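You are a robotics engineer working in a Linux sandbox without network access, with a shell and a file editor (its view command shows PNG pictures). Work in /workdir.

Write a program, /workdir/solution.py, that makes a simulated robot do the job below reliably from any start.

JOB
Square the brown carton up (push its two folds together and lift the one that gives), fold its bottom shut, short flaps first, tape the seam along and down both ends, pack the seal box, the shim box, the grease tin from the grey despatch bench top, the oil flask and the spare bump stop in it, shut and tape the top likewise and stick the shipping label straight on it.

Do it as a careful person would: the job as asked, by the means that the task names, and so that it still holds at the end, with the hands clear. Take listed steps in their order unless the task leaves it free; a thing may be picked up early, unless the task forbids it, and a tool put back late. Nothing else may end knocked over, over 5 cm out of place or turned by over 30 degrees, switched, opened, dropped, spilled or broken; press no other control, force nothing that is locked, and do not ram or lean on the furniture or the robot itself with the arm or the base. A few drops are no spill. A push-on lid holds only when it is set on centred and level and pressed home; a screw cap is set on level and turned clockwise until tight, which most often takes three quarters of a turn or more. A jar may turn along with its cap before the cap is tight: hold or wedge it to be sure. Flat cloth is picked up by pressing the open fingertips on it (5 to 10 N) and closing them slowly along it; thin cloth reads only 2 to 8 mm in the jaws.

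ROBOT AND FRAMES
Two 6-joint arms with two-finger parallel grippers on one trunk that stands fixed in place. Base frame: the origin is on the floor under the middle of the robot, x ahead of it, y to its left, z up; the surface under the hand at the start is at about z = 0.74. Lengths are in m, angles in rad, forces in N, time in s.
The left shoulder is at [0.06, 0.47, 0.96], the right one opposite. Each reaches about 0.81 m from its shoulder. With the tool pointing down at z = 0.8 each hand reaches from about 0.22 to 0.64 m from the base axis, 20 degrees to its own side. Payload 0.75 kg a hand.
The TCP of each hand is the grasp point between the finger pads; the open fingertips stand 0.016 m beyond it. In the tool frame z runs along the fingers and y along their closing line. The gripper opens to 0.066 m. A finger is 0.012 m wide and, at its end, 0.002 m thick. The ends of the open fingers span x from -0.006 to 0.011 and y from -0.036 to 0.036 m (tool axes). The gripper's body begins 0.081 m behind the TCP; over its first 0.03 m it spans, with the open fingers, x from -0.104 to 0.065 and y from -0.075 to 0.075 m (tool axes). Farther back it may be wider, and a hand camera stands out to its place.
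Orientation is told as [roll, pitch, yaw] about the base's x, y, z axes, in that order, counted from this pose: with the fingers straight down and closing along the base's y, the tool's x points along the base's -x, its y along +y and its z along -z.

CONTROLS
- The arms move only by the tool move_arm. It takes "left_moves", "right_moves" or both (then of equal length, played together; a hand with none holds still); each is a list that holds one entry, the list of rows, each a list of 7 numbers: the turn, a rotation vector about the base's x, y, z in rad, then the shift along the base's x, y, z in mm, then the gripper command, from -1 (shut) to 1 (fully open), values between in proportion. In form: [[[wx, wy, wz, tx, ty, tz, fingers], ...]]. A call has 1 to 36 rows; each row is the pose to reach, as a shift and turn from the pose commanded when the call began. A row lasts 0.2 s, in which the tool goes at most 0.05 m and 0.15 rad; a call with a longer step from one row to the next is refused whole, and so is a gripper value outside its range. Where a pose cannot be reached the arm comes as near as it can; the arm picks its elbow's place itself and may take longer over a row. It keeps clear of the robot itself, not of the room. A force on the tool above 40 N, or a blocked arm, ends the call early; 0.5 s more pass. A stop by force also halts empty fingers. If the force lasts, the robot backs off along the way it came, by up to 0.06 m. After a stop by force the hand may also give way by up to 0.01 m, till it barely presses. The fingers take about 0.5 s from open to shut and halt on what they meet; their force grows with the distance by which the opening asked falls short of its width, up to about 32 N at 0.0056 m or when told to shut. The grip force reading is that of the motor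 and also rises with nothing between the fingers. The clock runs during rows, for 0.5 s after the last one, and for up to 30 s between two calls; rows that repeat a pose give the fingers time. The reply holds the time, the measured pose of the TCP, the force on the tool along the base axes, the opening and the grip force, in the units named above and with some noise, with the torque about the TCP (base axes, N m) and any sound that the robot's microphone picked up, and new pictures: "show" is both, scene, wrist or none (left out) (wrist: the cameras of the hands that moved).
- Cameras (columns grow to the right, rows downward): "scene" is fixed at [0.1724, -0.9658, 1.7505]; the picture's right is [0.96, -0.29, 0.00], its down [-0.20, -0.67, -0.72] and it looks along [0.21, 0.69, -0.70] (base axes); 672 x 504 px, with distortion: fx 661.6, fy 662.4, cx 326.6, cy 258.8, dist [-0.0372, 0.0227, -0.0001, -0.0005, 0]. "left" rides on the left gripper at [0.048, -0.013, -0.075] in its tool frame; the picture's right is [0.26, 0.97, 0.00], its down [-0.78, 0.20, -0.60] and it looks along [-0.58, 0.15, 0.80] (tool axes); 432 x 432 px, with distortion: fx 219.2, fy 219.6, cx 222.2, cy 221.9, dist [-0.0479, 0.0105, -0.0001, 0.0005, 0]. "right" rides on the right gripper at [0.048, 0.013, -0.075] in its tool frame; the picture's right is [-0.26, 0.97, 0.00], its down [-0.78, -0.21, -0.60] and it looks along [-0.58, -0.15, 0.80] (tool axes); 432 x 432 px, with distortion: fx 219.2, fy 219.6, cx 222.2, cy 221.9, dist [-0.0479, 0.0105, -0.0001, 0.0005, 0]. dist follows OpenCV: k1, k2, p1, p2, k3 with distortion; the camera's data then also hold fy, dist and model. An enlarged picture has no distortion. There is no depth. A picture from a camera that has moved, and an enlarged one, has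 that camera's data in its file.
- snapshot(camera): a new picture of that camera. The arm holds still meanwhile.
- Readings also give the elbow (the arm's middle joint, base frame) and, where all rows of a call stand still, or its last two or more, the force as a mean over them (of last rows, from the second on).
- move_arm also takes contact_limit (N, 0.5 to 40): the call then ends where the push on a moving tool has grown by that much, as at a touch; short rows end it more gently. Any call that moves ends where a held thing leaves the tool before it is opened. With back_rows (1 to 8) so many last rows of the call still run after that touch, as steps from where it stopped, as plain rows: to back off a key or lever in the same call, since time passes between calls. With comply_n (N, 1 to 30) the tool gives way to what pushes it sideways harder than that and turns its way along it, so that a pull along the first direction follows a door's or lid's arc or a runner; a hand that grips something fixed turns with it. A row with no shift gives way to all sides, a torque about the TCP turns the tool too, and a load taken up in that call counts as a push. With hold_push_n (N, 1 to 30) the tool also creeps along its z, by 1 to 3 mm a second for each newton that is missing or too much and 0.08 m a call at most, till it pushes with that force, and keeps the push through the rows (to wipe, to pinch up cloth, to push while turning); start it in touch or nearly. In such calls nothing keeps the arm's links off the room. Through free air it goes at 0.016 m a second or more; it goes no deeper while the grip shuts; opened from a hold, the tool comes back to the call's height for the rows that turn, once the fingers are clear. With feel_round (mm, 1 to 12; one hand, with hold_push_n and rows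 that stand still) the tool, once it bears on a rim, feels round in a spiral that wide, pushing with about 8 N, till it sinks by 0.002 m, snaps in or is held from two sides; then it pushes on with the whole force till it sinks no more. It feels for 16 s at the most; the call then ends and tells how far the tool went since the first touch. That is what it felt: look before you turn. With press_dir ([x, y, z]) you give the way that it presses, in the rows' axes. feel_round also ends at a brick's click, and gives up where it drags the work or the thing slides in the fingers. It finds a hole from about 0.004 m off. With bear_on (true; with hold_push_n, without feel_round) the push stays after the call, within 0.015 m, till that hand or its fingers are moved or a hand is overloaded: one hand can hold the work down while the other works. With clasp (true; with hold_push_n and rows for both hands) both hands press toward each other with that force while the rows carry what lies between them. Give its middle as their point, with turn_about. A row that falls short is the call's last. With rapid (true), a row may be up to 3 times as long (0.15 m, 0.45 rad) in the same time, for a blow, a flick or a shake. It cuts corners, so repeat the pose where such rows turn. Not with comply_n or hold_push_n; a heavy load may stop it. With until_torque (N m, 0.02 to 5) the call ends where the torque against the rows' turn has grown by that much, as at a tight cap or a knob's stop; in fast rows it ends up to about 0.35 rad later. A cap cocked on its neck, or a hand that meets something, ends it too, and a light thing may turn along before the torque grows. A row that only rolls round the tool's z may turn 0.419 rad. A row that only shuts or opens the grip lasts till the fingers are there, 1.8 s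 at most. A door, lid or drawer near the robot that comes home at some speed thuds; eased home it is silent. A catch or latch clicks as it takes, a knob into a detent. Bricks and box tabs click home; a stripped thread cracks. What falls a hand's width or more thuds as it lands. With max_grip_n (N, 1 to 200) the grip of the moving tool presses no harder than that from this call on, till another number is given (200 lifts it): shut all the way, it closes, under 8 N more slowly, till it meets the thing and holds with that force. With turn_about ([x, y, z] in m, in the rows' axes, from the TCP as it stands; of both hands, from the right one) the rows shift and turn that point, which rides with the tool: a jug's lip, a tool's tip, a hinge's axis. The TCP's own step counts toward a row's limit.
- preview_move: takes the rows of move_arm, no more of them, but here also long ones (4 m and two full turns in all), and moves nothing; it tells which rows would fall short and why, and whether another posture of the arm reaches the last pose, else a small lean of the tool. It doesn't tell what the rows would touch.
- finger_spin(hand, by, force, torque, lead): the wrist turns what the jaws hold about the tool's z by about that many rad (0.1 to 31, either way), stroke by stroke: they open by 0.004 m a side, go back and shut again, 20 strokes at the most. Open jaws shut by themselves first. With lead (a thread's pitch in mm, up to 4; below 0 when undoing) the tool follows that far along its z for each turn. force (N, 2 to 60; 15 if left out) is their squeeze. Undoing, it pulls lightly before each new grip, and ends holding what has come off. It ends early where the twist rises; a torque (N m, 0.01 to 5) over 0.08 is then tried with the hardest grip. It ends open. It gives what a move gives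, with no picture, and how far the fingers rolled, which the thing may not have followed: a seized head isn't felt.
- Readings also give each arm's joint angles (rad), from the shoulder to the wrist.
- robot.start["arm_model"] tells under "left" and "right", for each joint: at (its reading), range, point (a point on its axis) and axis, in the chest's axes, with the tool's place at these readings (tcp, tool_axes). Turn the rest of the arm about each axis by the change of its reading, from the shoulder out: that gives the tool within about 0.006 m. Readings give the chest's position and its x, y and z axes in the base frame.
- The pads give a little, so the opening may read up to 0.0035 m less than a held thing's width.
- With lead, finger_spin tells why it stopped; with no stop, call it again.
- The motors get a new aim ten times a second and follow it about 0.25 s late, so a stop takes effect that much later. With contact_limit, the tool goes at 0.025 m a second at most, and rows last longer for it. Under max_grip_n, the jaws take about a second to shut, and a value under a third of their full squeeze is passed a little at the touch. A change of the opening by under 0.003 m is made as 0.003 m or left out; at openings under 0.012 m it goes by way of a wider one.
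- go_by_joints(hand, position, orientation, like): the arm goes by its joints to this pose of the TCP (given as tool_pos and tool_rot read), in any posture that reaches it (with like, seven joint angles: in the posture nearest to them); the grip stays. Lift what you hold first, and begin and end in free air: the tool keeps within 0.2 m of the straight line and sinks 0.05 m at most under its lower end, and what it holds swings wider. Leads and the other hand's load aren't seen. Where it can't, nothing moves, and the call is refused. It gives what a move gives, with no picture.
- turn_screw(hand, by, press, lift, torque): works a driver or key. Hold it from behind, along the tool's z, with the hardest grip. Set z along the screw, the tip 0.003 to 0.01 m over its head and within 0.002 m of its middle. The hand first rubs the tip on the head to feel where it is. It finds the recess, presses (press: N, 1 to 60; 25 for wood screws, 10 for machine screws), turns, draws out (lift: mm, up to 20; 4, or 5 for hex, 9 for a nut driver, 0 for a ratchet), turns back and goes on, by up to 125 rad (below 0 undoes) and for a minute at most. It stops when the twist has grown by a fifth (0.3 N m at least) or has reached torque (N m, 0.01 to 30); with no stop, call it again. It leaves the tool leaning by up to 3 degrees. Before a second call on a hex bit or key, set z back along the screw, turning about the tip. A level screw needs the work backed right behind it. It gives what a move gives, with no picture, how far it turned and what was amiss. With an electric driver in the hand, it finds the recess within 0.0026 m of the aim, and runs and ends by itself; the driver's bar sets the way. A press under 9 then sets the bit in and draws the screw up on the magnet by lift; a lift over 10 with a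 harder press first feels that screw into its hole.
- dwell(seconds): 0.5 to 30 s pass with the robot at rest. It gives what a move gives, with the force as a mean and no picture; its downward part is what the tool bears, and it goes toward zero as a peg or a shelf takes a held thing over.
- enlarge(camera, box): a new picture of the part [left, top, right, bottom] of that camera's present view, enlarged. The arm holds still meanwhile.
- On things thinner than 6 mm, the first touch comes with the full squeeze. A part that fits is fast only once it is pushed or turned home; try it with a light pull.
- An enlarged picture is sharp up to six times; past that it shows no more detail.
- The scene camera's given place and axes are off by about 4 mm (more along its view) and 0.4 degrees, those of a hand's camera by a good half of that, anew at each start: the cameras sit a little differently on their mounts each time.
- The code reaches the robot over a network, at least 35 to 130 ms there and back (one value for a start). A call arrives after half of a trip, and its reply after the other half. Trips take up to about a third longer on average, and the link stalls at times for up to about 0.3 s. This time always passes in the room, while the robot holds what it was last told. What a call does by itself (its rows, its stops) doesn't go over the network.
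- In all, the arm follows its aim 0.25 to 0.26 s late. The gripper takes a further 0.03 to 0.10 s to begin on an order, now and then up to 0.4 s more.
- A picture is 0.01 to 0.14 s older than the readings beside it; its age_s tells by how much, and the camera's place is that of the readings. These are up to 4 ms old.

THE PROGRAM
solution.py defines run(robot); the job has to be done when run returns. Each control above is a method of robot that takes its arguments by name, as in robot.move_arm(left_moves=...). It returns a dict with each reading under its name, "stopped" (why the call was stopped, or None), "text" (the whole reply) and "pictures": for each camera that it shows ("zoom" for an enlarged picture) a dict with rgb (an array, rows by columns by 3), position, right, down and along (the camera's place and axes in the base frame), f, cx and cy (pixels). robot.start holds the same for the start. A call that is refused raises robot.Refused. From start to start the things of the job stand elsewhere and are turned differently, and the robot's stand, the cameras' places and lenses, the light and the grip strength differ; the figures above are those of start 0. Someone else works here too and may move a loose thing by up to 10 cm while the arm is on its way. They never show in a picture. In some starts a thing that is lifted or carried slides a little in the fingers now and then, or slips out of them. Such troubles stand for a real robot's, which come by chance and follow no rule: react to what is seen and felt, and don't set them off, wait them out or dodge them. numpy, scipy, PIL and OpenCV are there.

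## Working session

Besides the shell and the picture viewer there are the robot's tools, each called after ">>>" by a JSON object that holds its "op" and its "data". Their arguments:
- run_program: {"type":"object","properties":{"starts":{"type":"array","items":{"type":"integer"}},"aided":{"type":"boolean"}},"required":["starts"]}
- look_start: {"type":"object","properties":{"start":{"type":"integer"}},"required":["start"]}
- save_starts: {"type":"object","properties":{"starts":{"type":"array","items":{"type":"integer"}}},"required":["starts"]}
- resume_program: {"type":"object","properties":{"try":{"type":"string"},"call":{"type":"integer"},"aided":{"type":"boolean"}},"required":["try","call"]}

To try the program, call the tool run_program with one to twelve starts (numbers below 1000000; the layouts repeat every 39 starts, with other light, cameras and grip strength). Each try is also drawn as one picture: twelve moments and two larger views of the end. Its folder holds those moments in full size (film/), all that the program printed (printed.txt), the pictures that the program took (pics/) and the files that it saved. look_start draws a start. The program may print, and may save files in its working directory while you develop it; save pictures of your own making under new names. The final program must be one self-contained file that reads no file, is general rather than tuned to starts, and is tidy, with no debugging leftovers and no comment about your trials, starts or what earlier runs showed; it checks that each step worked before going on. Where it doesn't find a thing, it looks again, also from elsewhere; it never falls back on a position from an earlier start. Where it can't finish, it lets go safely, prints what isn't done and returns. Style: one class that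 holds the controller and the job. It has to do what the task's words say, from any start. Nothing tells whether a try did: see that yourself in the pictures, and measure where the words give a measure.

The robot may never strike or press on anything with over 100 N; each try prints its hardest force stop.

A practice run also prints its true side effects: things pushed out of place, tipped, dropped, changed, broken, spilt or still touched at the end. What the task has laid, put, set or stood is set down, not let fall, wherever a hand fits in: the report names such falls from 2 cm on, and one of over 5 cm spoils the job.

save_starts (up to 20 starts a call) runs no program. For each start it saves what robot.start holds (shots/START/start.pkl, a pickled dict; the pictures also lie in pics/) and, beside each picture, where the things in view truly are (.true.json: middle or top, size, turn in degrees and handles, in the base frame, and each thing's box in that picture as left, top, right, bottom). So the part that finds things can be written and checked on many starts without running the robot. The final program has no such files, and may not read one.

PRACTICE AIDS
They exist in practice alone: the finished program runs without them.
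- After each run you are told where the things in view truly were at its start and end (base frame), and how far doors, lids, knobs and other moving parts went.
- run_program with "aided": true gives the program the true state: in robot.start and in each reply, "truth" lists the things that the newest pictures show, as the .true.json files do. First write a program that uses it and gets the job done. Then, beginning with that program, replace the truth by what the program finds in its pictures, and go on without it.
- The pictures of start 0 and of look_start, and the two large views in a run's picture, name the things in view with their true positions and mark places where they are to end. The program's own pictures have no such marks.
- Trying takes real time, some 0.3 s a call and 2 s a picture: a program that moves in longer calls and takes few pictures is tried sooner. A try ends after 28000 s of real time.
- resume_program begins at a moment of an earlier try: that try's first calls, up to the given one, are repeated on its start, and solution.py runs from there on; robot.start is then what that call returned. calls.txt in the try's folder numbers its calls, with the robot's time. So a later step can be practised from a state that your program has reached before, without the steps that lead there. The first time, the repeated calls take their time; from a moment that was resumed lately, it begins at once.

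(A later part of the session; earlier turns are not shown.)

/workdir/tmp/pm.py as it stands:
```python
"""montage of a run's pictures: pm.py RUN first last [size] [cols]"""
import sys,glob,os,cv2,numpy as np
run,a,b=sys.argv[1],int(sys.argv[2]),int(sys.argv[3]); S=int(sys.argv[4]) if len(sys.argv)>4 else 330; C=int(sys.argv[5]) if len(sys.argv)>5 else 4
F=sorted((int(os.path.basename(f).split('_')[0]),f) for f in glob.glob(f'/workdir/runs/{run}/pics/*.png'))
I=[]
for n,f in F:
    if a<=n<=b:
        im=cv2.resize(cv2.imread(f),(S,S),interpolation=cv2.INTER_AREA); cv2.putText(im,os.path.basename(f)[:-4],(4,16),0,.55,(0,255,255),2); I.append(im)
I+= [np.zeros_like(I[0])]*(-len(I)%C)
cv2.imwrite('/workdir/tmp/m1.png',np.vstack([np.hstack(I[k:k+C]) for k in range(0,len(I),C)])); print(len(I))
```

>>> {"op": "run_program", "data": {"starts": [43,44,46,49,52,56,64,68]}}

```text
start 43: the program ran to its end; ended at 1388 s after 844 calls; force stops 0; side effects: none; picture: runs/125_start43/film.png
truly, at the start (base frame, m): brown carton middle [0.411, -0.306, 0.742], turned -100.0 degrees; seal box middle [0.334, 0.146, 0.756], turned 15.0 degrees; brown carton inside top [0.367, -0.298, 0.828], turned -100.0 degrees; shim box middle [0.26, -0.079, 0.751], turned 85.0 degrees; grease tin middle [0.344, -0.108, 0.753], turned -83.0 degrees; oil flask middle [0.389, -0.007, 0.755], turned 24.0 degrees; spare bump stop middle [0.441, 0.099, 0.76], turned 37.0 degrees; shipping label middle [0.525, -0.005, 0.815], turned -90.0 degrees; label feeder middle [0.551, -0.005, 0.777], turned -90.0 degrees; brown carton back wall middle [0.38, -0.473, 0.752], turned to 178.0 degrees (shut 90.0, open 0.0); brown carton back top flap middle [0.473, -0.49, 0.752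], turned to 0.0 degrees (shut 90.0, open 0.0); brown carton right wall middle [0.374, -0.508, 0.745], turned to 2.0 degrees (shut 90.0, open 0.0); brown carton right top flap middle [0.463, -0.524, 0.745], turned to -0.0 degrees (shut 90.0, open 0.0); brown carton back bottom flap middle [0.288, -0.457, 0.752], turned to 0.0 degrees (shut 90.0, open 0.0); brown carton left bottom flap middle [0.329, -0.256, 0.749], turned to 0.0 degrees (shut 90.0, open 0.0); brown carton right bottom flap middle [0.286, -0.492, 0.745], turned to -0.0 degrees (shut 90.0, open 0.0)
truly, at the end (base frame, m): shipping label middle [0.525, -0.005, 0.815], turned -90.0 degrees; brown carton front top flap middle [0.36, -0.054, 0.869], turned to 53.4 degrees (shut 90.0, open 0.0); red tape gun middle [0.499, -0.59, 0.789], turned 81.0 degrees; brown carton left wall middle [0.232, -0.028, 0.792], turned to 88.1 degrees (shut 90.0, open 0.0); brown carton back top flap middle [0.304, -0.142, 0.869], turned to 53.4 degrees (shut 90.0, open 0.0); brown carton back wall middle [0.284, -0.171, 0.792], turned to 91.9 degrees (shut 90.0, open 0.0); brown carton right top flap middle [0.395, -0.145, 0.84], turned to 88.8 degrees (shut 90.0, open 0.0); brown carton right wall middle [0.431, -0.169, 0.792], turned to 88.1 degrees (shut 90.0, open 0.0)
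truly, parts that move: brown carton back wall turns from 90 (shut) to 0 (open) degrees: 178 at the start, 45 to 178 on the way, 91.9 at the end; brown carton back top flap turns from 90 (shut) to 0 (open) degrees: 0 at the start, -18.3 to 90.3 on the way, 53.4 at the end; brown carton right wall turns from 90 (shut) to 0 (open) degrees: 2 at the start, 2 to 135 on the way, 88.1 at the end; brown carton right top flap turns from 90 (shut) to 0 (open) degrees: -0 at the start, -0 to 143.6 on the way, 88.8 at the end; brown carton back bottom flap turns from 90 (shut) to 0 (open) degrees: 0 at the start, 0 to 90.4 on the way, 90 at the end; brown carton left bottom flap turns from 90 (shut) to 0 (open) degrees: 0 at the start, 0 to 146 on the way, 89.7 at the end; brown carton right bottom flap turns from 90 (shut) to 0 (open) degrees: -0 at the start, -0 to 159.2 on the way, 89.7 at the end; brown carton left wall turns from 90 (shut) to 0 (open) degrees: 2 at the start, 2 to 135 on the way, 88.1 at the end
At 191 s: a move was stopped (stopped in row 5 (left hand): the held thing left the tool; the commanded pose is now the measured one).
At 687 s: a move was stopped (stopped in row 28 (right hand): the held thing left the tool; the commanded pose is now the measured one).
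At 1148 s: the tape gun was not found.
At 1224 s: the tape gun was not found.
At 1300 s: the tape gun was not found.
At 1377 s: the tape gun was not found.
Giving up (Trouble('the tape gun was not found')). Not done: shut and tape the top; stick the label on

start 44: the program ran to its end; ended at 1408 s after 776 calls; force stops 0; side effects: none; picture: runs/125_start44/film.png
truly, at the start (base frame, m): brown carton middle [0.41, -0.235, 0.742], turned -113.0 degrees; seal box middle [0.328, 0.001, 0.756], turned 78.0 degrees; brown carton inside top [0.369, -0.217, 0.828], turned -113.0 degrees; shim box middle [0.236, 0.108, 0.751], turned 11.0 degrees; grease tin middle [0.244, -0.007, 0.753], turned 52.0 degrees; oil flask middle [0.333, 0.189, 0.755], turned -142.0 degrees; spare bump stop middle [0.417, 0.038, 0.76], turned 132.0 degrees; shipping label middle [0.537, 0.042, 0.815], turned -81.0 degrees; brown carton back top flap middle [0.429, -0.428, 0.752], turned to 0.0 degrees (shut 90.0, open 0.0); brown carton front top flap middle [0.496, -0.272, 0.742], turned to 0.0 degrees (shut 90.0, open 0.0); brown carton left top flap middle [0.507, -0.238, 0.749], turned to 0.0 degrees (shut 90.0, open 0.0); brown carton back wall middle [0.343, -0.391, 0.752], turned to 178.0 degrees (shut 90.0, open 0.0); leaflet middle [0.699, -0.265, 0.873], turned -103.0 degrees; brown carton left wall middle [0.424, -0.202, 0.749], turned to 2.0 degrees (shut 90.0, open 0.0); label feeder middle [0.562, 0.046, 0.777], turned -81.0 degrees; brown carton back bottom flap middle [0.257, -0.354, 0.752], turned to 0.0 degrees (shut 90.0, open 0.0)
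truly, at the end (base frame, m): brown carton middle [0.378, -0.06, 0.792], turned -34.0 degrees; shipping label middle [0.35, -0.101, 0.845], turned -123.0 degrees; brown carton back top flap middle [0.311, -0.172, 0.843], turned to 90.2 degrees (shut 90.0, open 0.0); brown carton back wall middle [0.287, -0.208, 0.792], turned to 91.9 degrees (shut 90.0, open 0.0); brown carton right top flap middle [0.397, -0.179, 0.839], turned to 90.0 degrees (shut 90.0, open 0.0); brown carton left top flap middle [0.268, -0.089, 0.839], turned to 90.0 degrees (shut 90.0, open 0.0); brown carton left wall middle [0.231, -0.067, 0.792], turned to 88.1 degrees (shut 90.0, open 0.0); brown carton front top flap middle [0.354, -0.096, 0.843], turned to 90.2 degrees (shut 90.0, open 0.0); red tape gun middle [0.49, -0.647, 0.769], turned 8.0 degrees; brown carton right wall middle [0.434, -0.201, 0.792], turned to 88.1 degrees (shut 90.0, open 0.0)
truly, parts that move: brown carton back top flap turns from 90 (shut) to 0 (open) degrees: 0 at the start, -19.7 to 90.3 on the way, 90.2 at the end; brown carton front top flap turns from 90 (shut) to 0 (open) degrees: 0 at the start, -23.8 to 90.3 on the way, 90.2 at the end; brown carton left top flap turns from 90 (shut) to 0 (open) degrees: 0 at the start, 0 to 145.6 on the way, 90 at the end; brown carton back wall turns from 90 (shut) to 0 (open) degrees: 178 at the start, 45 to 178 on the way, 91.9 at the end; brown carton left wall turns from 90 (shut) to 0 (open) degrees: 2 at the start, 2 to 135 on the way, 88.1 at the end; brown carton back bottom flap turns from 90 (shut) to 0 (open) degrees: 0 at the start, 0 to 90.4 on the way, 90.1 at the end; brown carton left bottom flap turns from 90 (shut) to 0 (open) degrees: 0 at the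 start, 0 to 146.2 on the way, 89.7 at the end; brown carton front bottom flap turns from 90 (shut) to 0 (open) degrees: 0 at the start, 0 to 90.3 on the way, 90 at the end
At 1089 s: a move was stopped (stopped in row 4 (right hand): the held thing left the tool; the commanded pose is now the measured one).
The carton is packed, taped and labelled.

start 46: the program ran to its end; ended at 1298 s after 727 calls; force stops 0; side effects: none; picture: runs/125_start46/film.png
truly, at the start (base frame, m): brown carton middle [0.444, -0.126, 0.742], turned -92.0 degrees; seal box middle [0.276, 0.214, 0.756], turned -94.0 degrees; brown carton inside top [0.399, -0.125, 0.828], turned -92.0 degrees; shim box middle [0.239, 0.03, 0.751], turned -119.0 degrees; grease tin middle [0.24, -0.174, 0.753], turned 69.0 degrees; oil flask middle [0.383, 0.125, 0.755], turned 79.0 degrees; spare bump stop middle [0.251, -0.049, 0.76], turned -81.0 degrees; shipping label middle [0.516, 0.103, 0.815], turned -103.0 degrees; brown carton back bottom flap middle [0.346, -0.293, 0.752], turned to 0.0 degrees (shut 90.0, open 0.0); brown carton back wall middle [0.439, -0.296, 0.752], turned to 178.0 degrees (shut 90.0, open 0.0); brown carton front bottom flap middle [0.35, -0.123, 0.742], turned to 0.0 degrees (shut 90.0, open 0.0); brown carton left bottom flap middle [0.355, -0.088, 0.749], turned to 0.0 degrees (shut 90.0, open 0.0); brown carton left wall middle [0.445, -0.091, 0.749], turned to 2.0 degrees (shut 90.0, open 0.0); label feeder middle [0.541, 0.098, 0.777], turned -103.0 degrees; brown carton back top flap middle [0.533, -0.298, 0.752], turned to 0.0 degrees (shut 90.0, open 0.0); brown carton front top flap middle [0.538, -0.129, 0.742], turned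 to 0.0 degrees (shut 90.0, open 0.0)
truly, at the end (base frame, m): brown carton middle [0.41, -0.03, 0.792], turned -36.0 degrees; shipping label middle [0.38, -0.068, 0.845], turned -126.0 degrees; brown carton left top flap middle [0.298, -0.055, 0.839], turned to 90.0 degrees (shut 90.0, open 0.0); brown carton left wall middle [0.262, -0.031, 0.792], turned to 88.0 degrees (shut 90.0, open 0.0); red tape gun middle [0.433, -0.638, 0.769], turned -1.0 degrees; brown carton front top flap middle [0.384, -0.065, 0.843], turned to 90.3 degrees (shut 90.0, open 0.0); brown carton back wall middle [0.313, -0.174, 0.792], turned to 92.0 degrees (shut 90.0, open 0.0); brown carton back top flap middle [0.338, -0.139, 0.843], turned to 90.2 degrees (shut 90.0, open 0.0); label feeder middle [0.541, 0.098, 0.777], turned -103.0 degrees
truly, parts that move: brown carton back bottom flap turns from 90 (shut) to 0 (open) degrees: 0 at the start, 0 to 90.3 on the way, 90.1 at the end; brown carton back wall turns from 90 (shut) to 0 (open) degrees: 178 at the start, 45 to 178 on the way, 92 at the end; brown carton front bottom flap turns from 90 (shut) to 0 (open) degrees: 0 at the start, 0 to 90.3 on the way, 90 at the end; brown carton left bottom flap turns from 90 (shut) to 0 (open) degrees: 0 at the start, 0 to 146.9 on the way, 89.7 at the end; brown carton left wall turns from 90 (shut) to 0 (open) degrees: 2 at the start, 2 to 135 on the way, 88 at the end; brown carton back top flap turns from 90 (shut) to 0 (open) degrees: 0 at the start, -20.1 to 90.3 on the way, 90.2 at the end; brown carton front top flap turns from 90 (shut) to 0 (open) degrees: 0 at the start, -24.5 to 90.3 on the way, 90.3 at the end; brown carton left top flap turns from 90 (shut) to 0 (open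) degrees: 0 at the start, 0 to 145.7 on the way, 90 at the end
The carton is packed, taped and labelled.

start 49: the program ran to its end; ended at 1345 s after 772 calls; force stops 0; side effects: none; picture: runs/125_start49/film.png
truly, at the start (base frame, m): brown carton middle [0.333, -0.234, 0.742], turned -80.0 degrees; seal box middle [0.242, 0.132, 0.756], turned -160.0 degrees; brown carton inside top [0.289, -0.241, 0.828], turned -80.0 degrees; shim box middle [0.345, -0.036, 0.751], turned -68.0 degrees; grease tin middle [0.538, -0.109, 0.753], turned 70.0 degrees; oil flask middle [0.335, 0.212, 0.755], turned 178.0 degrees; spare bump stop middle [0.382, 0.117, 0.76], turned 4.0 degrees; shipping label middle [0.474, 0.017, 0.815], turned -75.0 degrees; label feeder middle [0.499, 0.024, 0.777], turned -75.0 degrees; brown carton back wall middle [0.362, -0.401, 0.752], turned to 178.0 degrees (shut 90.0, open 0.0); brown carton back top flap middle [0.454, -0.385, 0.752], turned to 0.0 degrees (shut 90.0, open 0.0); brown carton right top flap middle [0.456, -0.42, 0.745], turned to -0.0 degrees (shut 90.0, open 0.0); brown carton front top flap middle [0.425, -0.218, 0.742], turned to 0.0 degrees (shut 90.0, open 0.0); brown carton left top flap middle [0.415, -0.184, 0.749], turned to 0.0 degrees (shut 90.0, open 0.0); brown carton left wall middle [0.327, -0.199, 0.749], turned to 2.0 degrees (shut 90.0, open 0.0); brown carton back bottom flap middle [0.269, -0.417, 0.752], turned to 0.0 degrees (shut 90.0, open 0.0)
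truly, at the end (base frame, m): brown carton middle [0.392, -0.126, 0.792], turned -37.0 degrees; shipping label middle [0.364, -0.164, 0.845], turned -126.0 degrees; brown carton back top flap middle [0.319, -0.233, 0.843], turned to 90.2 degrees (shut 90.0, open 0.0); red tape gun middle [0.379, -0.607, 0.769], turned 21.0 degrees; brown carton back wall middle [0.293, -0.268, 0.792], turned to 91.9 degrees (shut 90.0, open 0.0); brown carton right top flap middle [0.405, -0.245, 0.839], turned to 90.0 degrees (shut 90.0, open 0.0); brown carton right wall middle [0.44, -0.27, 0.792], turned to 88.1 degrees (shut 90.0, open 0.0); brown carton left top flap middle [0.28, -0.149, 0.839], turned to 90.3 degrees (shut 90.0, open 0.0); brown carton front top flap middle [0.366, -0.16, 0.843], turned to 90.3 degrees (shut 90.0, open 0.0); label feeder middle [0.499, 0.024, 0.777], turned -75.0 degrees; brown carton left wall middle [0.245, -0.124, 0.792], turned to 88.1 degrees (shut 90.0, open 0.0)
truly, parts that move: brown carton back wall turns from 90 (shut) to 0 (open) degrees: 178 at the start, 45 to 178 on the way, 91.9 at the end; brown carton back top flap turns from 90 (shut) to 0 (open) degrees: 0 at the start, -16.9 to 90.3 on the way, 90.2 at the end; brown carton right top flap turns from 90 (shut) to 0 (open) degrees: -0 at the start, -0 to 143.7 on the way, 90 at the end; brown carton front top flap turns from 90 (shut) to 0 (open) degrees: 0 at the start, -25 to 90.3 on the way, 90.3 at the end; brown carton left top flap turns from 90 (shut) to 0 (open) degrees: 0 at the start, 0 to 148.6 on the way, 90.3 at the end; brown carton left wall turns from 90 (shut) to 0 (open) degrees: 2 at the start, 2 to 96.5 on the way, 88.1 at the end; brown carton back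 bottom flap turns from 90 (shut) to 0 (open) degrees: 0 at the start, 0 to 90.3 on the way, 90.1 at the end; brown carton left bottom flap turns from 90 (shut) to 0 (open) degrees: 0 at the start, 0 to 146.9 on the way, 89.7 at the end
The carton is packed, taped and labelled.

start 52: the program ran to its end; ended at 1240 s after 689 calls; force stops 0; side effects: none; picture: runs/125_start52/film.png
truly, at the start (base frame, m): brown carton middle [0.381, -0.169, 0.742], turned -85.0 degrees; seal box middle [0.324, 0.148, 0.756], turned 119.0 degrees; brown carton inside top [0.337, -0.173, 0.828], turned -85.0 degrees; shim box middle [0.248, -0.003, 0.751], turned -48.0 degrees; grease tin middle [0.373, 0.048, 0.753], turned 84.0 degrees; oil flask middle [0.386, 0.292, 0.755], turned -157.0 degrees; spare bump stop middle [0.423, 0.144, 0.76], turned 160.0 degrees; shipping label middle [0.525, 0.125, 0.815], turned -79.0 degrees; label feeder middle [0.55, 0.13, 0.777], turned -79.0 degrees; brown carton left wall middle [0.378, -0.134, 0.749], turned to 2.0 degrees (shut 90.0, open 0.0); brown carton left bottom flap middle [0.289, -0.142, 0.749], turned to 0.0 degrees (shut 90.0, open 0.0); brown carton left top flap middle [0.468, -0.127, 0.749], turned to 0.0 degrees (shut 90.0, open 0.0); brown carton front bottom flap middle [0.288, -0.177, 0.742], turned to 0.0 degrees (shut 90.0, open 0.0); brown carton front top flap middle [0.475, -0.162, 0.742], turned to 0.0 degrees (shut 90.0, open 0.0); brown carton back bottom flap middle [0.302, -0.347, 0.752], turned to 0.0 degrees (shut 90.0, open 0.0); brown carton back wall middle [0.395, -0.339, 0.752], turned to 178.0 degrees (shut 90.0, open 0.0)
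truly, at the end (base frame, m): brown carton middle [0.417, -0.037, 0.792], turned -36.0 degrees; shipping label middle [0.39, -0.076, 0.845], turned -126.0 degrees; red tape gun middle [0.386, -0.563, 0.769], turned 21.0 degrees; brown carton left top flap middle [0.306, -0.062, 0.839], turned to 90.0 degrees (shut 90.0, open 0.0); brown carton left wall middle [0.27, -0.038, 0.792], turned to 88.1 degrees (shut 90.0, open 0.0); brown carton front top flap middle [0.392, -0.072, 0.843], turned to 90.3 degrees (shut 90.0, open 0.0); brown carton back wall middle [0.321, -0.181, 0.792], turned to 91.9 degrees (shut 90.0, open 0.0); brown carton back top flap middle [0.346, -0.146, 0.843], turned to 90.2 degrees (shut 90.0, open 0.0); label feeder middle [0.55, 0.13, 0.777], turned -79.0 degrees
truly, parts that move: brown carton left wall turns from 90 (shut) to 0 (open) degrees: 2 at the start, 2 to 135 on the way, 88.1 at the end; brown carton left bottom flap turns from 90 (shut) to 0 (open) degrees: 0 at the start, 0 to 147.5 on the way, 89.7 at the end; brown carton left top flap turns from 90 (shut) to 0 (open) degrees: 0 at the start, 0 to 146.7 on the way, 90 at the end; brown carton front bottom flap turns from 90 (shut) to 0 (open) degrees: 0 at the start, -0.1 to 90.3 on the way, 90 at the end; brown carton front top flap turns from 90 (shut) to 0 (open) degrees: 0 at the start, -25.1 to 90.3 on the way, 90.3 at the end; brown carton back bottom flap turns from 90 (shut) to 0 (open) degrees: 0 at the start, 0 to 90.3 on the way, 90.1 at the end; brown carton back wall turns from 90 (shut) to 0 (open) degrees: 178 at the start, 45 to 178 on the way, 91.9 at the end; brown carton right wall turns from 90 (shut) to 0 (open) degrees: 2 at the start, 2 to 135 on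 the way, 88.1 at the end
At 791 s: a move was stopped (stopped in row 5 (left hand): the held thing left the tool; the commanded pose is now the measured one).
The carton is packed, taped and labelled.

start 56: the program ran to its end; ended at 1316 s after 742 calls; force stops 0; side effects: none; picture: runs/125_start56/film.png
truly, at the start (base frame, m): brown carton middle [0.422, -0.196, 0.742], turned -73.0 degrees; seal box middle [0.316, 0.242, 0.756], turned 58.0 degrees; brown carton inside top [0.379, -0.209, 0.828], turned -73.0 degrees; shim box middle [0.359, 0.013, 0.751], turned -83.0 degrees; grease tin middle [0.376, 0.144, 0.753], turned 166.0 degrees; oil flask middle [0.45, 0.245, 0.755], turned 27.0 degrees; spare bump stop middle [0.452, 0.023, 0.76], turned -79.0 degrees; shipping label middle [0.538, 0.075, 0.815], turned -84.0 degrees; brown carton left bottom flap middle [0.326, -0.188, 0.749], turned to 0.0 degrees (shut 90.0, open 0.0); brown carton front bottom flap middle [0.332, -0.223, 0.742], turned to 0.0 degrees (shut 90.0, open 0.0); brown carton left wall middle [0.412, -0.162, 0.749], turned to 2.0 degrees (shut 90.0, open 0.0); brown carton left top flap middle [0.498, -0.137, 0.749], turned to 0.0 degrees (shut 90.0, open 0.0); brown carton back bottom flap middle [0.381, -0.386, 0.752], turned to 0.0 degrees (shut 90.0, open 0.0); brown carton front top flap middle [0.512, -0.169, 0.742], turned to 0.0 degrees (shut 90.0, open 0.0); brown carton back wall middle [0.471, -0.359, 0.752], turned to 178.0 degrees (shut 90.0, open 0.0); label feeder middle [0.564, 0.078, 0.777], turned -84.0 degrees
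truly, at the end (base frame, m): brown carton middle [0.39, -0.062, 0.792], turned -34.0 degrees; shipping label middle [0.361, -0.101, 0.845], turned -123.0 degrees; red tape gun middle [0.43, -0.591, 0.769], turned -9.0 degrees; brown carton back top flap middle [0.323, -0.174, 0.843], turned to 90.2 degrees (shut 90.0, open 0.0); brown carton back wall middle [0.299, -0.21, 0.792], turned to 91.9 degrees (shut 90.0, open 0.0); brown carton left top flap middle [0.28, -0.091, 0.839], turned to 90.0 degrees (shut 90.0, open 0.0); brown carton left wall middle [0.243, -0.068, 0.792], turned to 88.1 degrees (shut 90.0, open 0.0); brown carton front top flap middle [0.366, -0.098, 0.843], turned to 90.3 degrees (shut 90.0, open 0.0)
truly, parts that move: brown carton left bottom flap turns from 90 (shut) to 0 (open) degrees: 0 at the start, 0 to 147.8 on the way, 89.7 at the end; brown carton front bottom flap turns from 90 (shut) to 0 (open) degrees: 0 at the start, 0 to 90.3 on the way, 90.1 at the end; brown carton left wall turns from 90 (shut) to 0 (open) degrees: 2 at the start, 2 to 135 on the way, 88.1 at the end; brown carton left top flap turns from 90 (shut) to 0 (open) degrees: 0 at the start, -0.1 to 145 on the way, 90 at the end; brown carton back bottom flap turns from 90 (shut) to 0 (open) degrees: 0 at the start, 0 to 90.3 on the way, 90.1 at the end; brown carton front top flap turns from 90 (shut) to 0 (open) degrees: 0 at the start, -24.9 to 90.3 on the way, 90.3 at the end; brown carton back wall turns from 90 (shut) to 0 (open) degrees: 178 at the start, 45 to 178 on the way, 91.9 at the end; brown carton right bottom flap turns from 90 (shut) to 0 (open) degrees: -0 at the start, -0.1 to 154.3 on the way, 89.7 at the end
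At 227 s: the shim box cannot be gripped as planned.
At 822 s: a move was stopped (stopped in row 5 (left hand): the held thing left the tool; the commanded pose is now the measured one).
The carton is packed, taped and labelled.

start 64: the program ran to its end; ended at 961 s after 576 calls; force stops 0; side effects: none; picture: runs/125_start64/film.png
truly, at the start (base frame, m): brown carton middle [0.524, -0.167, 0.742], turned -84.0 degrees; seal box middle [0.442, 0.228, 0.756], turned -107.0 degrees; brown carton inside top [0.479, -0.172, 0.828], turned -84.0 degrees; shim box middle [0.398, 0.067, 0.751], turned -97.0 degrees; grease tin middle [0.484, 0.124, 0.753], turned -28.0 degrees; oil flask middle [0.558, 0.219, 0.755], turned 172.0 degrees; spare bump stop middle [0.541, 0.007, 0.76], turned 117.0 degrees; shipping label middle [0.674, 0.161, 0.815], turned -79.0 degrees; brown carton left bottom flap middle [0.431, -0.142, 0.749], turned to 0.0 degrees (shut 90.0, open 0.0); brown carton front bottom flap middle [0.43, -0.177, 0.742], turned to 0.0 degrees (shut 90.0, open 0.0); brown carton back bottom flap middle [0.447, -0.346, 0.752], turned to 0.0 degrees (shut 90.0, open 0.0); brown carton left wall middle [0.52, -0.133, 0.749], turned to 2.0 degrees (shut 90.0, open 0.0); brown carton back wall middle [0.541, -0.337, 0.752], turned to 178.0 degrees (shut 90.0, open 0.0); brown carton left top flap middle [0.61, -0.124, 0.749], turned to 0.0 degrees (shut 90.0, open 0.0); brown carton front top flap middle [0.617, -0.158, 0.742], turned to 0.0 degrees (shut 90.0, open 0.0); brown carton back top flap middle [0.634, -0.327, 0.752], turned to 0.0 degrees (shut 90.0, open 0.0)
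truly, at the end (base frame, m): brown carton middle [0.492, 0.034, 0.792], turned -79.0 degrees; spare bump stop middle [0.379, 0.182, 0.76], turned 136.0 degrees; shipping label middle [0.674, 0.161, 0.815], turned -79.0 degrees; brown carton left top flap middle [0.384, 0.133, 0.882], turned to -0.3 degrees (shut 90.0, open 0.0); brown carton back top flap middle [0.325, -0.006, 0.886], turned to 2.9 degrees (shut 90.0, open 0.0); brown carton left wall middle [0.384, 0.133, 0.792], turned to 87.8 degrees (shut 90.0, open 0.0); brown carton front top flap middle [0.493, 0.034, 0.886], turned to -0.7 degrees (shut 90.0, open 0.0); brown carton back wall middle [0.323, -0.007, 0.792], turned to 92.2 degrees (shut 90.0, open 0.0); brown carton left bottom flap middle [0.394, 0.091, 0.746], turned to 90.0 degrees (shut 90.0, open 0.0)
truly, parts that move: brown carton left bottom flap turns from 90 (shut) to 0 (open) degrees: 0 at the start, 0 to 147.9 on the way, 90 at the end; brown carton front bottom flap turns from 90 (shut) to 0 (open) degrees: 0 at the start, 0 to 90.3 on the way, 90.2 at the end; brown carton back bottom flap turns from 90 (shut) to 0 (open) degrees: 0 at the start, 0 to 90.3 on the way, 90.2 at the end; brown carton left wall turns from 90 (shut) to 0 (open) degrees: 2 at the start, 2 to 135 on the way, 87.8 at the end; brown carton back wall turns from 90 (shut) to 0 (open) degrees: 178 at the start, 45 to 178 on the way, 92.2 at the end; brown carton left top flap turns from 90 (shut) to 0 (open) degrees: 0 at the start, -0.4 to 0 on the way, -0.3 at the end; brown carton front top flap turns from 90 (shut) to 0 (open) degrees: 0 at the start, -0.8 to 0.7 on the way, -0.7 at the end; brown carton back top flap turns from 90 (shut) to 0 (open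) degrees: 0 at the start, 0 to 5 on the way, 2.9 at the end
At 193 s: the shim box cannot be gripped as planned.
At 860 s: the spare bump stop is not where it was seen.
At 889 s: the spare bump stop is not where it was seen.
At 918 s: the spare bump stop is not where it was seen.
At 947 s: the spare bump stop is not where it was seen.
Giving up (Trouble('the spare bump stop is not where it was seen')). Not done: pack the spare bump stop; fold the top's short flaps; shut and tape the top; stick the label on

start 68: the program ran to its end; ended at 1267 s after 702 calls; force stops 0; side effects: none; picture: runs/125_start68/film.png
truly, at the start (base frame, m): seal box middle [0.255, 0.135, 0.756], turned -87.0 degrees; brown carton inside top [0.404, -0.173, 0.828], turned -104.0 degrees; shim box middle [0.221, -0.031, 0.751], turned -7.0 degrees; grease tin middle [0.293, 0.045, 0.753], turned -126.0 degrees; oil flask middle [0.416, 0.108, 0.755], turned -147.0 degrees; spare bump stop middle [0.257, 0.223, 0.76], turned 48.0 degrees; shipping label middle [0.525, 0.095, 0.815], turned -90.0 degrees; brown carton left bottom flap middle [0.368, -0.128, 0.749], turned to 0.0 degrees (shut 90.0, open 0.0); brown carton front bottom flap middle [0.356, -0.161, 0.742], turned to 0.0 degrees (shut 90.0, open 0.0); brown carton left wall middle [0.456, -0.149, 0.749], turned to 2.0 degrees (shut 90.0, open 0.0); brown carton back bottom flap middle [0.316, -0.326, 0.752], turned to 0.0 degrees (shut 90.0, open 0.0); brown carton left top flap middle [0.543, -0.171, 0.749], turned to 0.0 degrees (shut 90.0, open 0.0); brown carton back wall middle [0.407, -0.348, 0.752], turned to 178.0 degrees (shut 90.0, open 0.0); brown carton front top flap middle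 [0.538, -0.206, 0.742], turned to 0.0 degrees (shut 90.0, open 0.0); brown carton right bottom flap middle [0.311, -0.361, 0.745], turned to -0.0 degrees (shut 90.0, open 0.0); brown carton right wall middle [0.399, -0.383, 0.745], turned to 2.0 degrees (shut 90.0, open 0.0)
truly, at the end (base frame, m): brown carton middle [0.392, -0.051, 0.792], turned -26.0 degrees; shipping label middle [0.372, -0.092, 0.845], turned -115.0 degrees; red tape gun middle [0.407, -0.603, 0.769], turned 6.0 degrees; brown carton back wall middle [0.322, -0.21, 0.792], turned to 92.0 degrees (shut 90.0, open 0.0); brown carton back top flap middle [0.34, -0.171, 0.843], turned to 90.2 degrees (shut 90.0, open 0.0); brown carton left top flap middle [0.286, -0.095, 0.839], turned to 90.0 degrees (shut 90.0, open 0.0); brown carton front top flap middle [0.373, -0.09, 0.843], turned to 90.3 degrees (shut 90.0, open 0.0); brown carton left wall middle [0.247, -0.077, 0.792], turned to 88.0 degrees (shut 90.0, open 0.0); brown carton right top flap middle [0.427, -0.165, 0.839], turned to 90.0 degrees (shut 90.0, open 0.0); label feeder middle [0.551, 0.095, 0.777], turned -90.0 degrees
truly, parts that move: brown carton left bottom flap turns from 90 (shut) to 0 (open) degrees: 0 at the start, 0 to 147.1 on the way, 89.7 at the end; brown carton front bottom flap turns from 90 (shut) to 0 (open) degrees: 0 at the start, 0 to 90.3 on the way, 90 at the end; brown carton left wall turns from 90 (shut) to 0 (open) degrees: 2 at the start, 2 to 135 on the way, 88 at the end; brown carton back bottom flap turns from 90 (shut) to 0 (open) degrees: 0 at the start, 0 to 90.3 on the way, 90.1 at the end; brown carton left top flap turns from 90 (shut) to 0 (open) degrees: 0 at the start, 0 to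 145.6 on the way, 90 at the end; brown carton back wall turns from 90 (shut) to 0 (open) degrees: 178 at the start, 45 to 178 on the way, 92 at the end; brown carton front top flap turns from 90 (shut) to 0 (open) degrees: 0 at the start, -23.2 to 90.3 on the way, 90.3 at the end; brown carton right bottom flap turns from 90 (shut) to 0 (open) degrees: -0 at the start, -0 to 155.7 on the way, 89.7 at the end
The carton is packed, taped and labelled.
```

```bash
cd /workdir; cmp final.py solution.py; awk '$2>640 && $2<740' runs/125_start43/calls.txt | tr '\n' ';'; echo; ls runs/125_start43/pics/*.png | xargs -n1 basename | sed 's/.png//' | awk -F_ '$1>360 && $1<500' | tr '\n' ' '; echo; ls runs/125_start43/film; ls runs/125_start64/pics/*.png | xargs -n1 basename | sed 's/.png//' | awk -F_ '$1>480' | tr '\n' ' '
```

```text
363 642.4 s move_arm;364 644.6 s move_arm;365 648.6 s move_arm;366 650.6 s move_arm;367 658.4 s move_arm;368 659.8 s move_arm;369 660.8 s move_arm;370 662.5 s move_arm;371 664.3 s move_arm;372 665.6 s move_arm;373 668.0 s move_arm;374 673.2 s move_arm;375 676.3 s move_arm;376 678.9 s move_arm;377 680.6 s move_arm;378 687.2 s move_arm;379 688.5 s move_arm;380 690.7 s move_arm;381 692.9 s move_arm;382 697.1 s move_arm;383 698.1 s dwell;384 698.2 s snapshot;385 699.2 s dwell;386 699.3 s snapshot;387 699.4 s snapshot;388 704.6 s move_arm;389 705.6 s dwell;390 705.7 s snapshot;391 707.3 s move_arm;392 708.3 s dwell;393 708.4 s snapshot;394 708.5 s snapshot;395 714.4 s move_arm;396 715.9 s move_arm;397 719.1 s move_arm;398 722.9 s move_arm;399 724.3 s move_arm;400 726.5 s move_arm;401 728.1 s move_arm;402 729.1 s dwell;403 729.2 s snapshot;404 730.3 s dwell;405 730.3 s snapshot;406 730.4 s snapshot;407 737.3 s move_arm;408 738.9 s move_arm;409 739.8 s move_arm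;
362_left 364_right 365_scene 375_right 376_scene 379_right 382_right 385_right 394_left 395_scene 427_left 429_right 430_scene 433_right 436_left 437_scene 446_left 448_right 449_scene 464_left 466_right 467_scene 471_left 474_left 477_left 480_left 483_left 486_left 490_left 
00_0s.png
01_74s.png
02_175s.png
03_369s.png
04_548s.png
05_697s.png
06_815s.png
07_1003s.png
08_1137s.png
09_1235s.png
10_1311s.png
11_1388s.png
488_left 489_scene 492_left 495_left 499_left 503_left 516_left 517_scene 520_left 523_left 527_left 531_left 534_left 537_left 542_left 544_right 545_scene 548_left 551_left 554_left 557_left 560_left 563_left 568_left 570_right 571_scene 574_left 577_left 580_left 583_left 586_left 589_left 594_left 596_right 597_scene 600_left 603_left 606_left 609_left 612_left 615_left 
```

View /workdir/runs/125_start43/film.png

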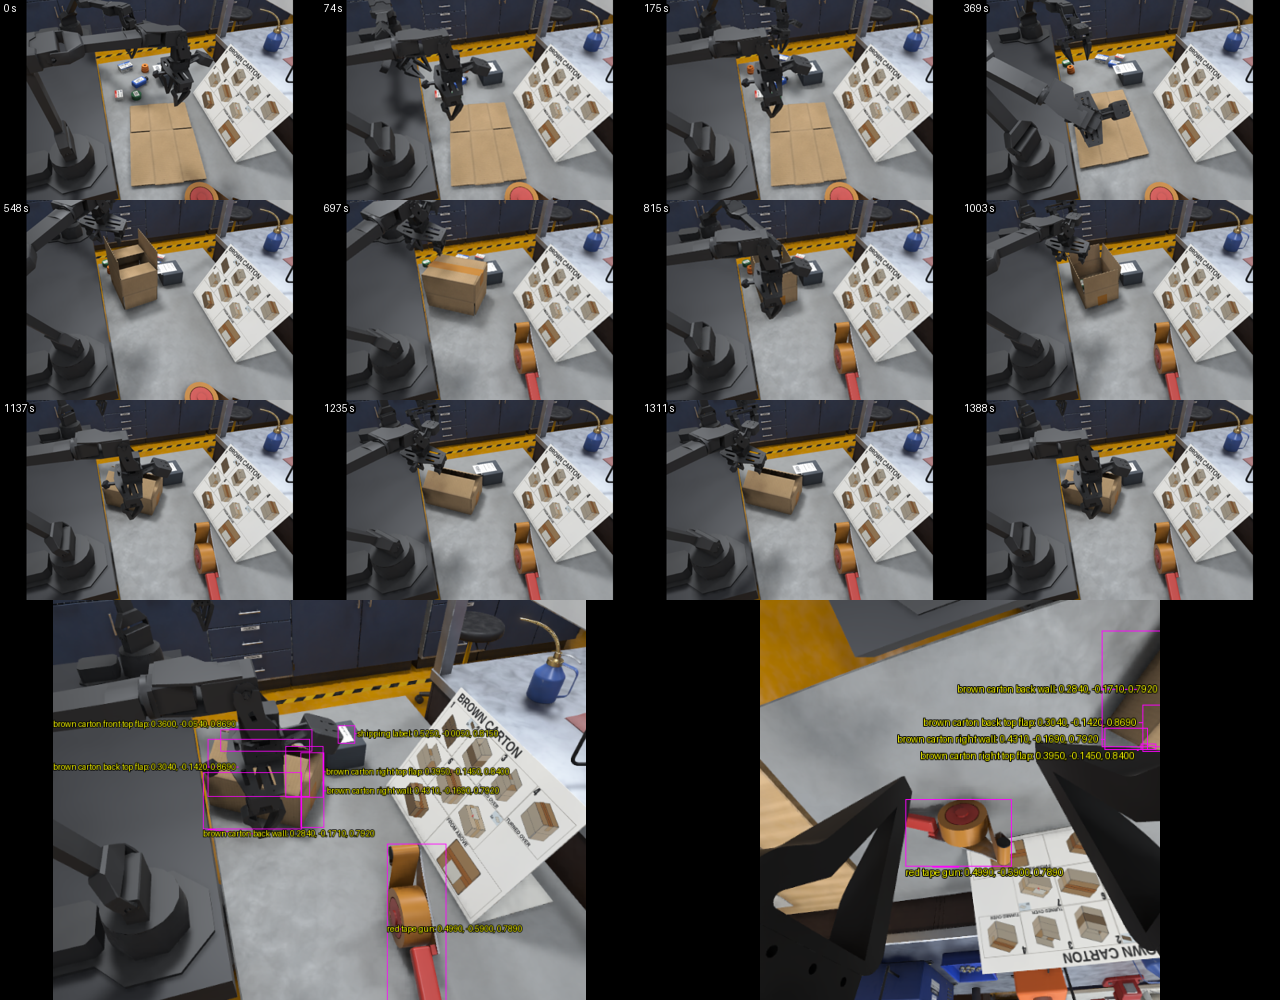

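```bash
cd /workdir; python3 tmp/pm.py 125_start43 375 430 330 4; cp tmp/m1.png tmp/v1.png;  python3 tmp/pm.py 125_start64 548 583 330 4; cp tmp/m1.png tmp/v2.png; grep -n -A14 "^def gun_grasp\|^def raising\|^def gun_frame" src/a_poses.py; cat dev/j.py
```

```text
12
16
124:def gun_frame(carton, x, z, dip):
125-    """The tape gun in the seam's plane with its roller at x, z of the carton, pointing along the seam and dipping."""
126-    return carton @ pose([x, 0, z], axes(-Y, slope(X, dip * DEG))) @ pose(-ROLLER)
127-
128-
129:def gun_grasp(lean, tilt=0):
130-    """The tool across the handle, in the tape gun's frame; it leans back and tilts sideways (degrees)."""
131-    return pose([-0.042, -0.0165, 0.025], rot(X * tilt * DEG) @ axes(slope(X, (90 - lean) * DEG), X))
132-
133-
134:def raising(place, grasp):
135-    """The tool's way as it raises the gun's handle until the gun hangs at its lean in the fingers, and on up."""
136-    frame, pivot = place @ grasp, (GUN_LEAN + 5) * DEG - np.arcsin(grasp[0, 2])
137-    way = [shifted(frame, place[:3, :3] @ [1 - np.cos(angle), 0, np.sin(angle)] * 0.19)
138-           for angle in np.linspace(0, pivot, 4)]
139-    return way + [leaned("right", shifted(way[-1], 0.05 * Z))]
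140-
141-
142-def hand_axes(lean, tilt):
143-    """A tool that points down, leans back about its closing line and tilts sideways (degrees)."""
144-    return rot(X * tilt * DEG) @ axes(slope(X, (90 - lean) * DEG), -X)
145-
146-
147-def into_slot(carton, name, held=None):
148-    """The way of the tool down to an item's place in the carton, for an item held at that frame of the tool.
from lab import *
import traceback,functools
CFG=json.load(open('/workdir/dev/cfg.json'))
TN={'label':'shipping label','tape gun':'red tape gun'}
def where(e): return [f'{x.name}' for x in traceback.extract_tb(e.__traceback__) if '_cls' in x.filename][-5:]
class J(Lab):
    verbose=False
    def call(s,name,**k):
        r=Packer.call(s,name,**k); s.n+=1; s.take(r); s.raw=r
        ex=[l[:200] for l in r['text'].split('\n') if not l.startswith(('time_s','left_','right_','chest','left joints','right joints','taken','stops so')) and name!='enlarge']
        if ex and not r.get('stopped'): s.p('text',*ex)
        if name=='move_arm':
            F={h:np.linalg.norm(r[h+'_force']) for h in SIDE}
            who=[x.name for x in traceback.extract_stack() if '_cls' in x.filename and x.name not in('move','play','swing','roll','call','<lambda>')][-1]
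            if (s.verbose and who!='travel') or max(F.values())>30: s.st(' ',who,f'{s.span():.4f}')
            if who in CFG.get('film',[]): s.film()
            if who in CFG.get('wrist',[]): s.tag=who; s.picture('left'); s.tag=''
        return r
    def move(s,**k):
        who=[x.name for x in traceback.extract_stack() if '_cls' in x.filename and x.name not in('roll',)][-1]
        P={h:np.reshape(k[h],(-1,4,4)) for h in SIDE if h in k}; n=max([1]+[len(p) for p in P.values()]); st=CFG.get('split',{}).get(who)
        if not st or n==1: return super().move(**k)
        for i in range(0,n,st): super().move(**{**k,**{h:p[i:i+st] for h,p in P.items()},'free':k.get('free',()) if i+st>=n else ()})
    def film(s):
        P=s.carton[:3,3]; r=CFG.get('r',.24); keep=dict(s.state); s.truth={}
        if not hasattr(s,'sc'): s.sc={k:v for k,v in s.robot.snapshot(camera='scene')['pictures']['scene'].items() if k not in('rgb','truth')}; s.n+=1
        q=apply(inverse(camera_pose(s.sc)),P); u=q[:2]/q[2]*s.sc['f']+[s.sc['cx'],s.sc['cy']]; w=r/q[2]*s.sc['f']; u=np.clip(u,w,[672-w,504-w])
        s.call('enlarge',camera='scene',box=[int(a) for a in np.r_[u-w,u+w]]); C,th,f=s.tell('   film',())
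        if C is not None: s.p('      tips',*[(apply(inverse(C)@s.tool(h),FINGERTIP)*1e3).round(0) for h in SIDE])
    def locate(s,*a,**k):
        before=s.carton; s.truth={k:v for k,v in s.truth.items() if not any(w in k for w in('wall','flap','carton'))}; s.tag='locate'
        try: super().locate(*a,**k)
        finally:
            C,th,f=s.true_carton(); s.tag=''
            if C is not None:
                if C[:3,2]@s.carton[:3,2]<0: C=C@pose(axes=rot(X*np.pi)); f=f[[6,5,4,7,2,1,0,3]]; th=np.pi-th
                d=difference(C,s.carton)*[1e3,1e3,1e3,57.3,57.3,57.3]; m=difference(before,s.carton)*[1e3,1e3,1e3,57.3,57.3,57.3]
                s.p('locate',s.carton[:2,3],f'{bearing(s.carton[:,0])/DEG:.0f} err',d.round(0)[[0,1,2,5]],'moved',m.round(0)[[0,1,5]],f'th {s.corner/DEG:.0f}/{th/DEG:.0f}',(s.flaps[:4]/DEG).round(0).astype(int),(f/DEG).round(0).astype(int))
        s.p(f'  share {LAST[0]:.2f}')
    def find_near(s,name,views,*a,**k):
        P=super().find_near(name,views,*a,**k); t=s.truth.get(TN.get(name,name))
        if P is None: s.p('find',name,'NONE',t and t['centre'])
        elif t: s.p('find',name,P[:2,3],f'{bearing(P[:,0])/DEG:.0f} err',((P[:2,3]-t['centre'][:2])*1e3).round(0),f"{wrap(bearing(P[:,0])/DEG-t['yaw']-90*(name=='label'),180):.0f}" if 'tin' not in name and 'bump' not in name else '',f"tilt {t['tilt']}" if t['tilt'] else '')
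        return P
    upset=barred=jammed=False; misses=[]; fold_pushes=cycle(CFG.get("pushes",(16,19,14,22)))
    def note_trouble(s,e):
        s.p('RECOVER',str(e).replace('a move was stopped (stopped in ','').replace('; the commanded pose is now the measured one)','').replace('(the readings are from after the stop)',''),where(e)); s.st(); s.upset=True
        d={k:v for k,v in s.__dict__.items() if k not in NOSAVE}; d['state']={k:v for k,v in s.state.items() if k!='pictures'}; pickle.dump(d,open(f'ck_t{s.n}.pkl','wb'))
        s.count=getattr(s,'count',0)+1
        if CFG.get('fatal') and s.count>=CFG['fatal']: raise KeyboardInterrupt
    def plan(s):
        t=time.time(); super().plan(); f=lambda P:f'({P[0,3]:.2f},{P[1,3]:.2f},{bearing(P[:,0])/DEG:.0f})'
        s.p('plan',f(s.fold_place),f(s.work_place),f(s.pack_place),f'slide {s.slide} t{time.time()-t:.0f} edges {s.near_edge:.2f} {s.left_edge:.2f} fit',[round(s.misfit(w(p),("label","tape gun","board","stand"))*1e3) for w,p in ((partial(squaring,slide=s.slide),s.fold_place),(taping,s.work_place),(packing,s.pack_place))])
    def set_down(s,hand,place):
        s.p('set_down',hand,s.held[hand][0],place[:2,3]); return super().set_down(hand,place)
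    def release(s,hand,*a):
        n=s.held[hand][0]
        if n in SLOTS and not a and 'carton' in s.blocks and s.tool(hand)[2,3]<.85 and s.flaps[4]>1:
            s.truth.pop(n,0); s.call('snapshot',camera='left'); t=s.truth.get(n)
            if t: s.p('DROP',n[:4],f"{(t['centre'][2]-TABLE-.0075-SLOTS[n][0][2]-THINGS[n][2]/2)*1e3:.0f} t{t['tilt']:.0f} e{s.offset(hand)[2]*1e3:.0f}")
        return super().release(hand,*a)
    def gun_true(s,guess):
        t=s.truth['red tape gun']; hb=np.array([.1535,.0625,.029])
        def res(x):
            G=nudged(guess,x); R=G[:3,:3]
            return np.r_[(apply(G,[0,0,.029])-t['centre'])*1e3,(apply(G,[-.094,-.0165,.029])-t['handles'][0])*1e3,np.degrees(np.arccos(np.clip(R[2,2],-1,1)))-t['tilt'],
              np.degrees(wrap(np.arctan2(R[1,0],R[0,0])-DEG*t['yaw']))*np.hypot(R[0,0],R[1,0]),(2*np.abs(R[2])@hb-np.diff(t['foot_top_z'])[0])*500,x[3:]]
        return nudged(guess,least_squares(res,np.zeros(6)).x)
    def gun_note(s,tag):
        if 'red tape gun' in s.fresh:
            G=s.gun_true(s.tool('right')@s.held['right'][1]); g=inverse(G)@s.tool('right')
            s.p(tag,'gun in hand',(difference(gun_grasp(52),g)*[1e3,1e3,1e3,57.3,57.3,57.3]).round(1)); return inverse(g)
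    def sight_gun(s):
        s.tag='gun'
        try: super().sight_gun(); share=LAST[0]
        finally: s.tag=''
        g=inverse(s.held['right'][1]); T=s.tool('right')@s.held['right'][1]; e=''
        if 'red tape gun' in s.truth: G=s.gun_true(T); e=((apply(T,ROLLER)-apply(G,ROLLER))@s.carton[:3,:3]*1e3).round(0),(rotvec(T@inverse(G))@s.carton[:3,:3]/DEG).round(0)
        s.p(f'sight {share:.2f}',(difference(gun_grasp(40),g)*[1e3,1e3,1e3,57.3,57.3,57.3]).round(1),'err',e)
    def roll(s,*st,**k):
        r=super().roll(*st,**k)
        if CFG.get('rolls'): s.p('  roll',np.round(st[-1],3),'->',(r*1e3).round(0),f"o{s.opening('right'):.4f}")
        if CFG.get('rolls',0)>1: s.true_roller()
        return r
    def true_roller(s):
        s.truth={}; s.picture('scene'); C,_,_=s.true_carton()
        if C[2,2]<0: C=C@pose(axes=rot(X*np.pi))
        if C[:3,0]@s.carton[:3,0]<0: C=C@pose(axes=rot(Z*np.pi))
        G=inverse(C)@s.gun_true(s.tool('right')@s.held['right'][1])
        D=inverse(s.carton)@C
        s.p('      true roller',(apply(G,ROLLER)*1e3).round(0),'dip',round(np.degrees(np.arctan2(-G[2,0],G[0,0]))),'axle',(G[:3,2]).round(2),'carton',(D[:3,3]*1e3).round(0),f'{bearing(D[:,0])/DEG:.1f}')
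    def tape_shares(s):
        s.tag='tape'; r=super().tape_shares(); s.tag=''; s.p('tape',r); return r
    def label_turn(s):
        s.tag='label'; r=super().label_turn(); s.tag=''; t=s.truth.get('shipping label'); s.p('label',r,t and (t['centre'],t['yaw'],t['tilt'])); return r
if CFG.get('patch'): exec(compile(open(f"/workdir/dev/{CFG['patch']}.py").read(),'patch_cls','exec'))
def run(robot):
    res=CFG.get('resume'); s=J(robot,resume=res); go=not res; s.verbose=False
    try:
        for name,(_,step,*a) in zip('survey clear square stand short1 bottom turn seal shim grease oil spare short2 top label'.split(),s.steps()):
            if go:
                s.verbose=name in CFG.get('verbose',[]); t=time.time(); s.attempt(step,*a); s.ck(name,f'real {time.time()-t:.0f}')
                if name==CFG.get('stop'): break
            go=go or name==res[1]
        s.withdraw(*SIDE); s.p('END')
    except Trouble as e: s.p('TROUBLE',e,where(e)); s.st()
    except KeyboardInterrupt: pass
    except Exception: s.p(traceback.format_exc()[-1500:])
    s.save()
```

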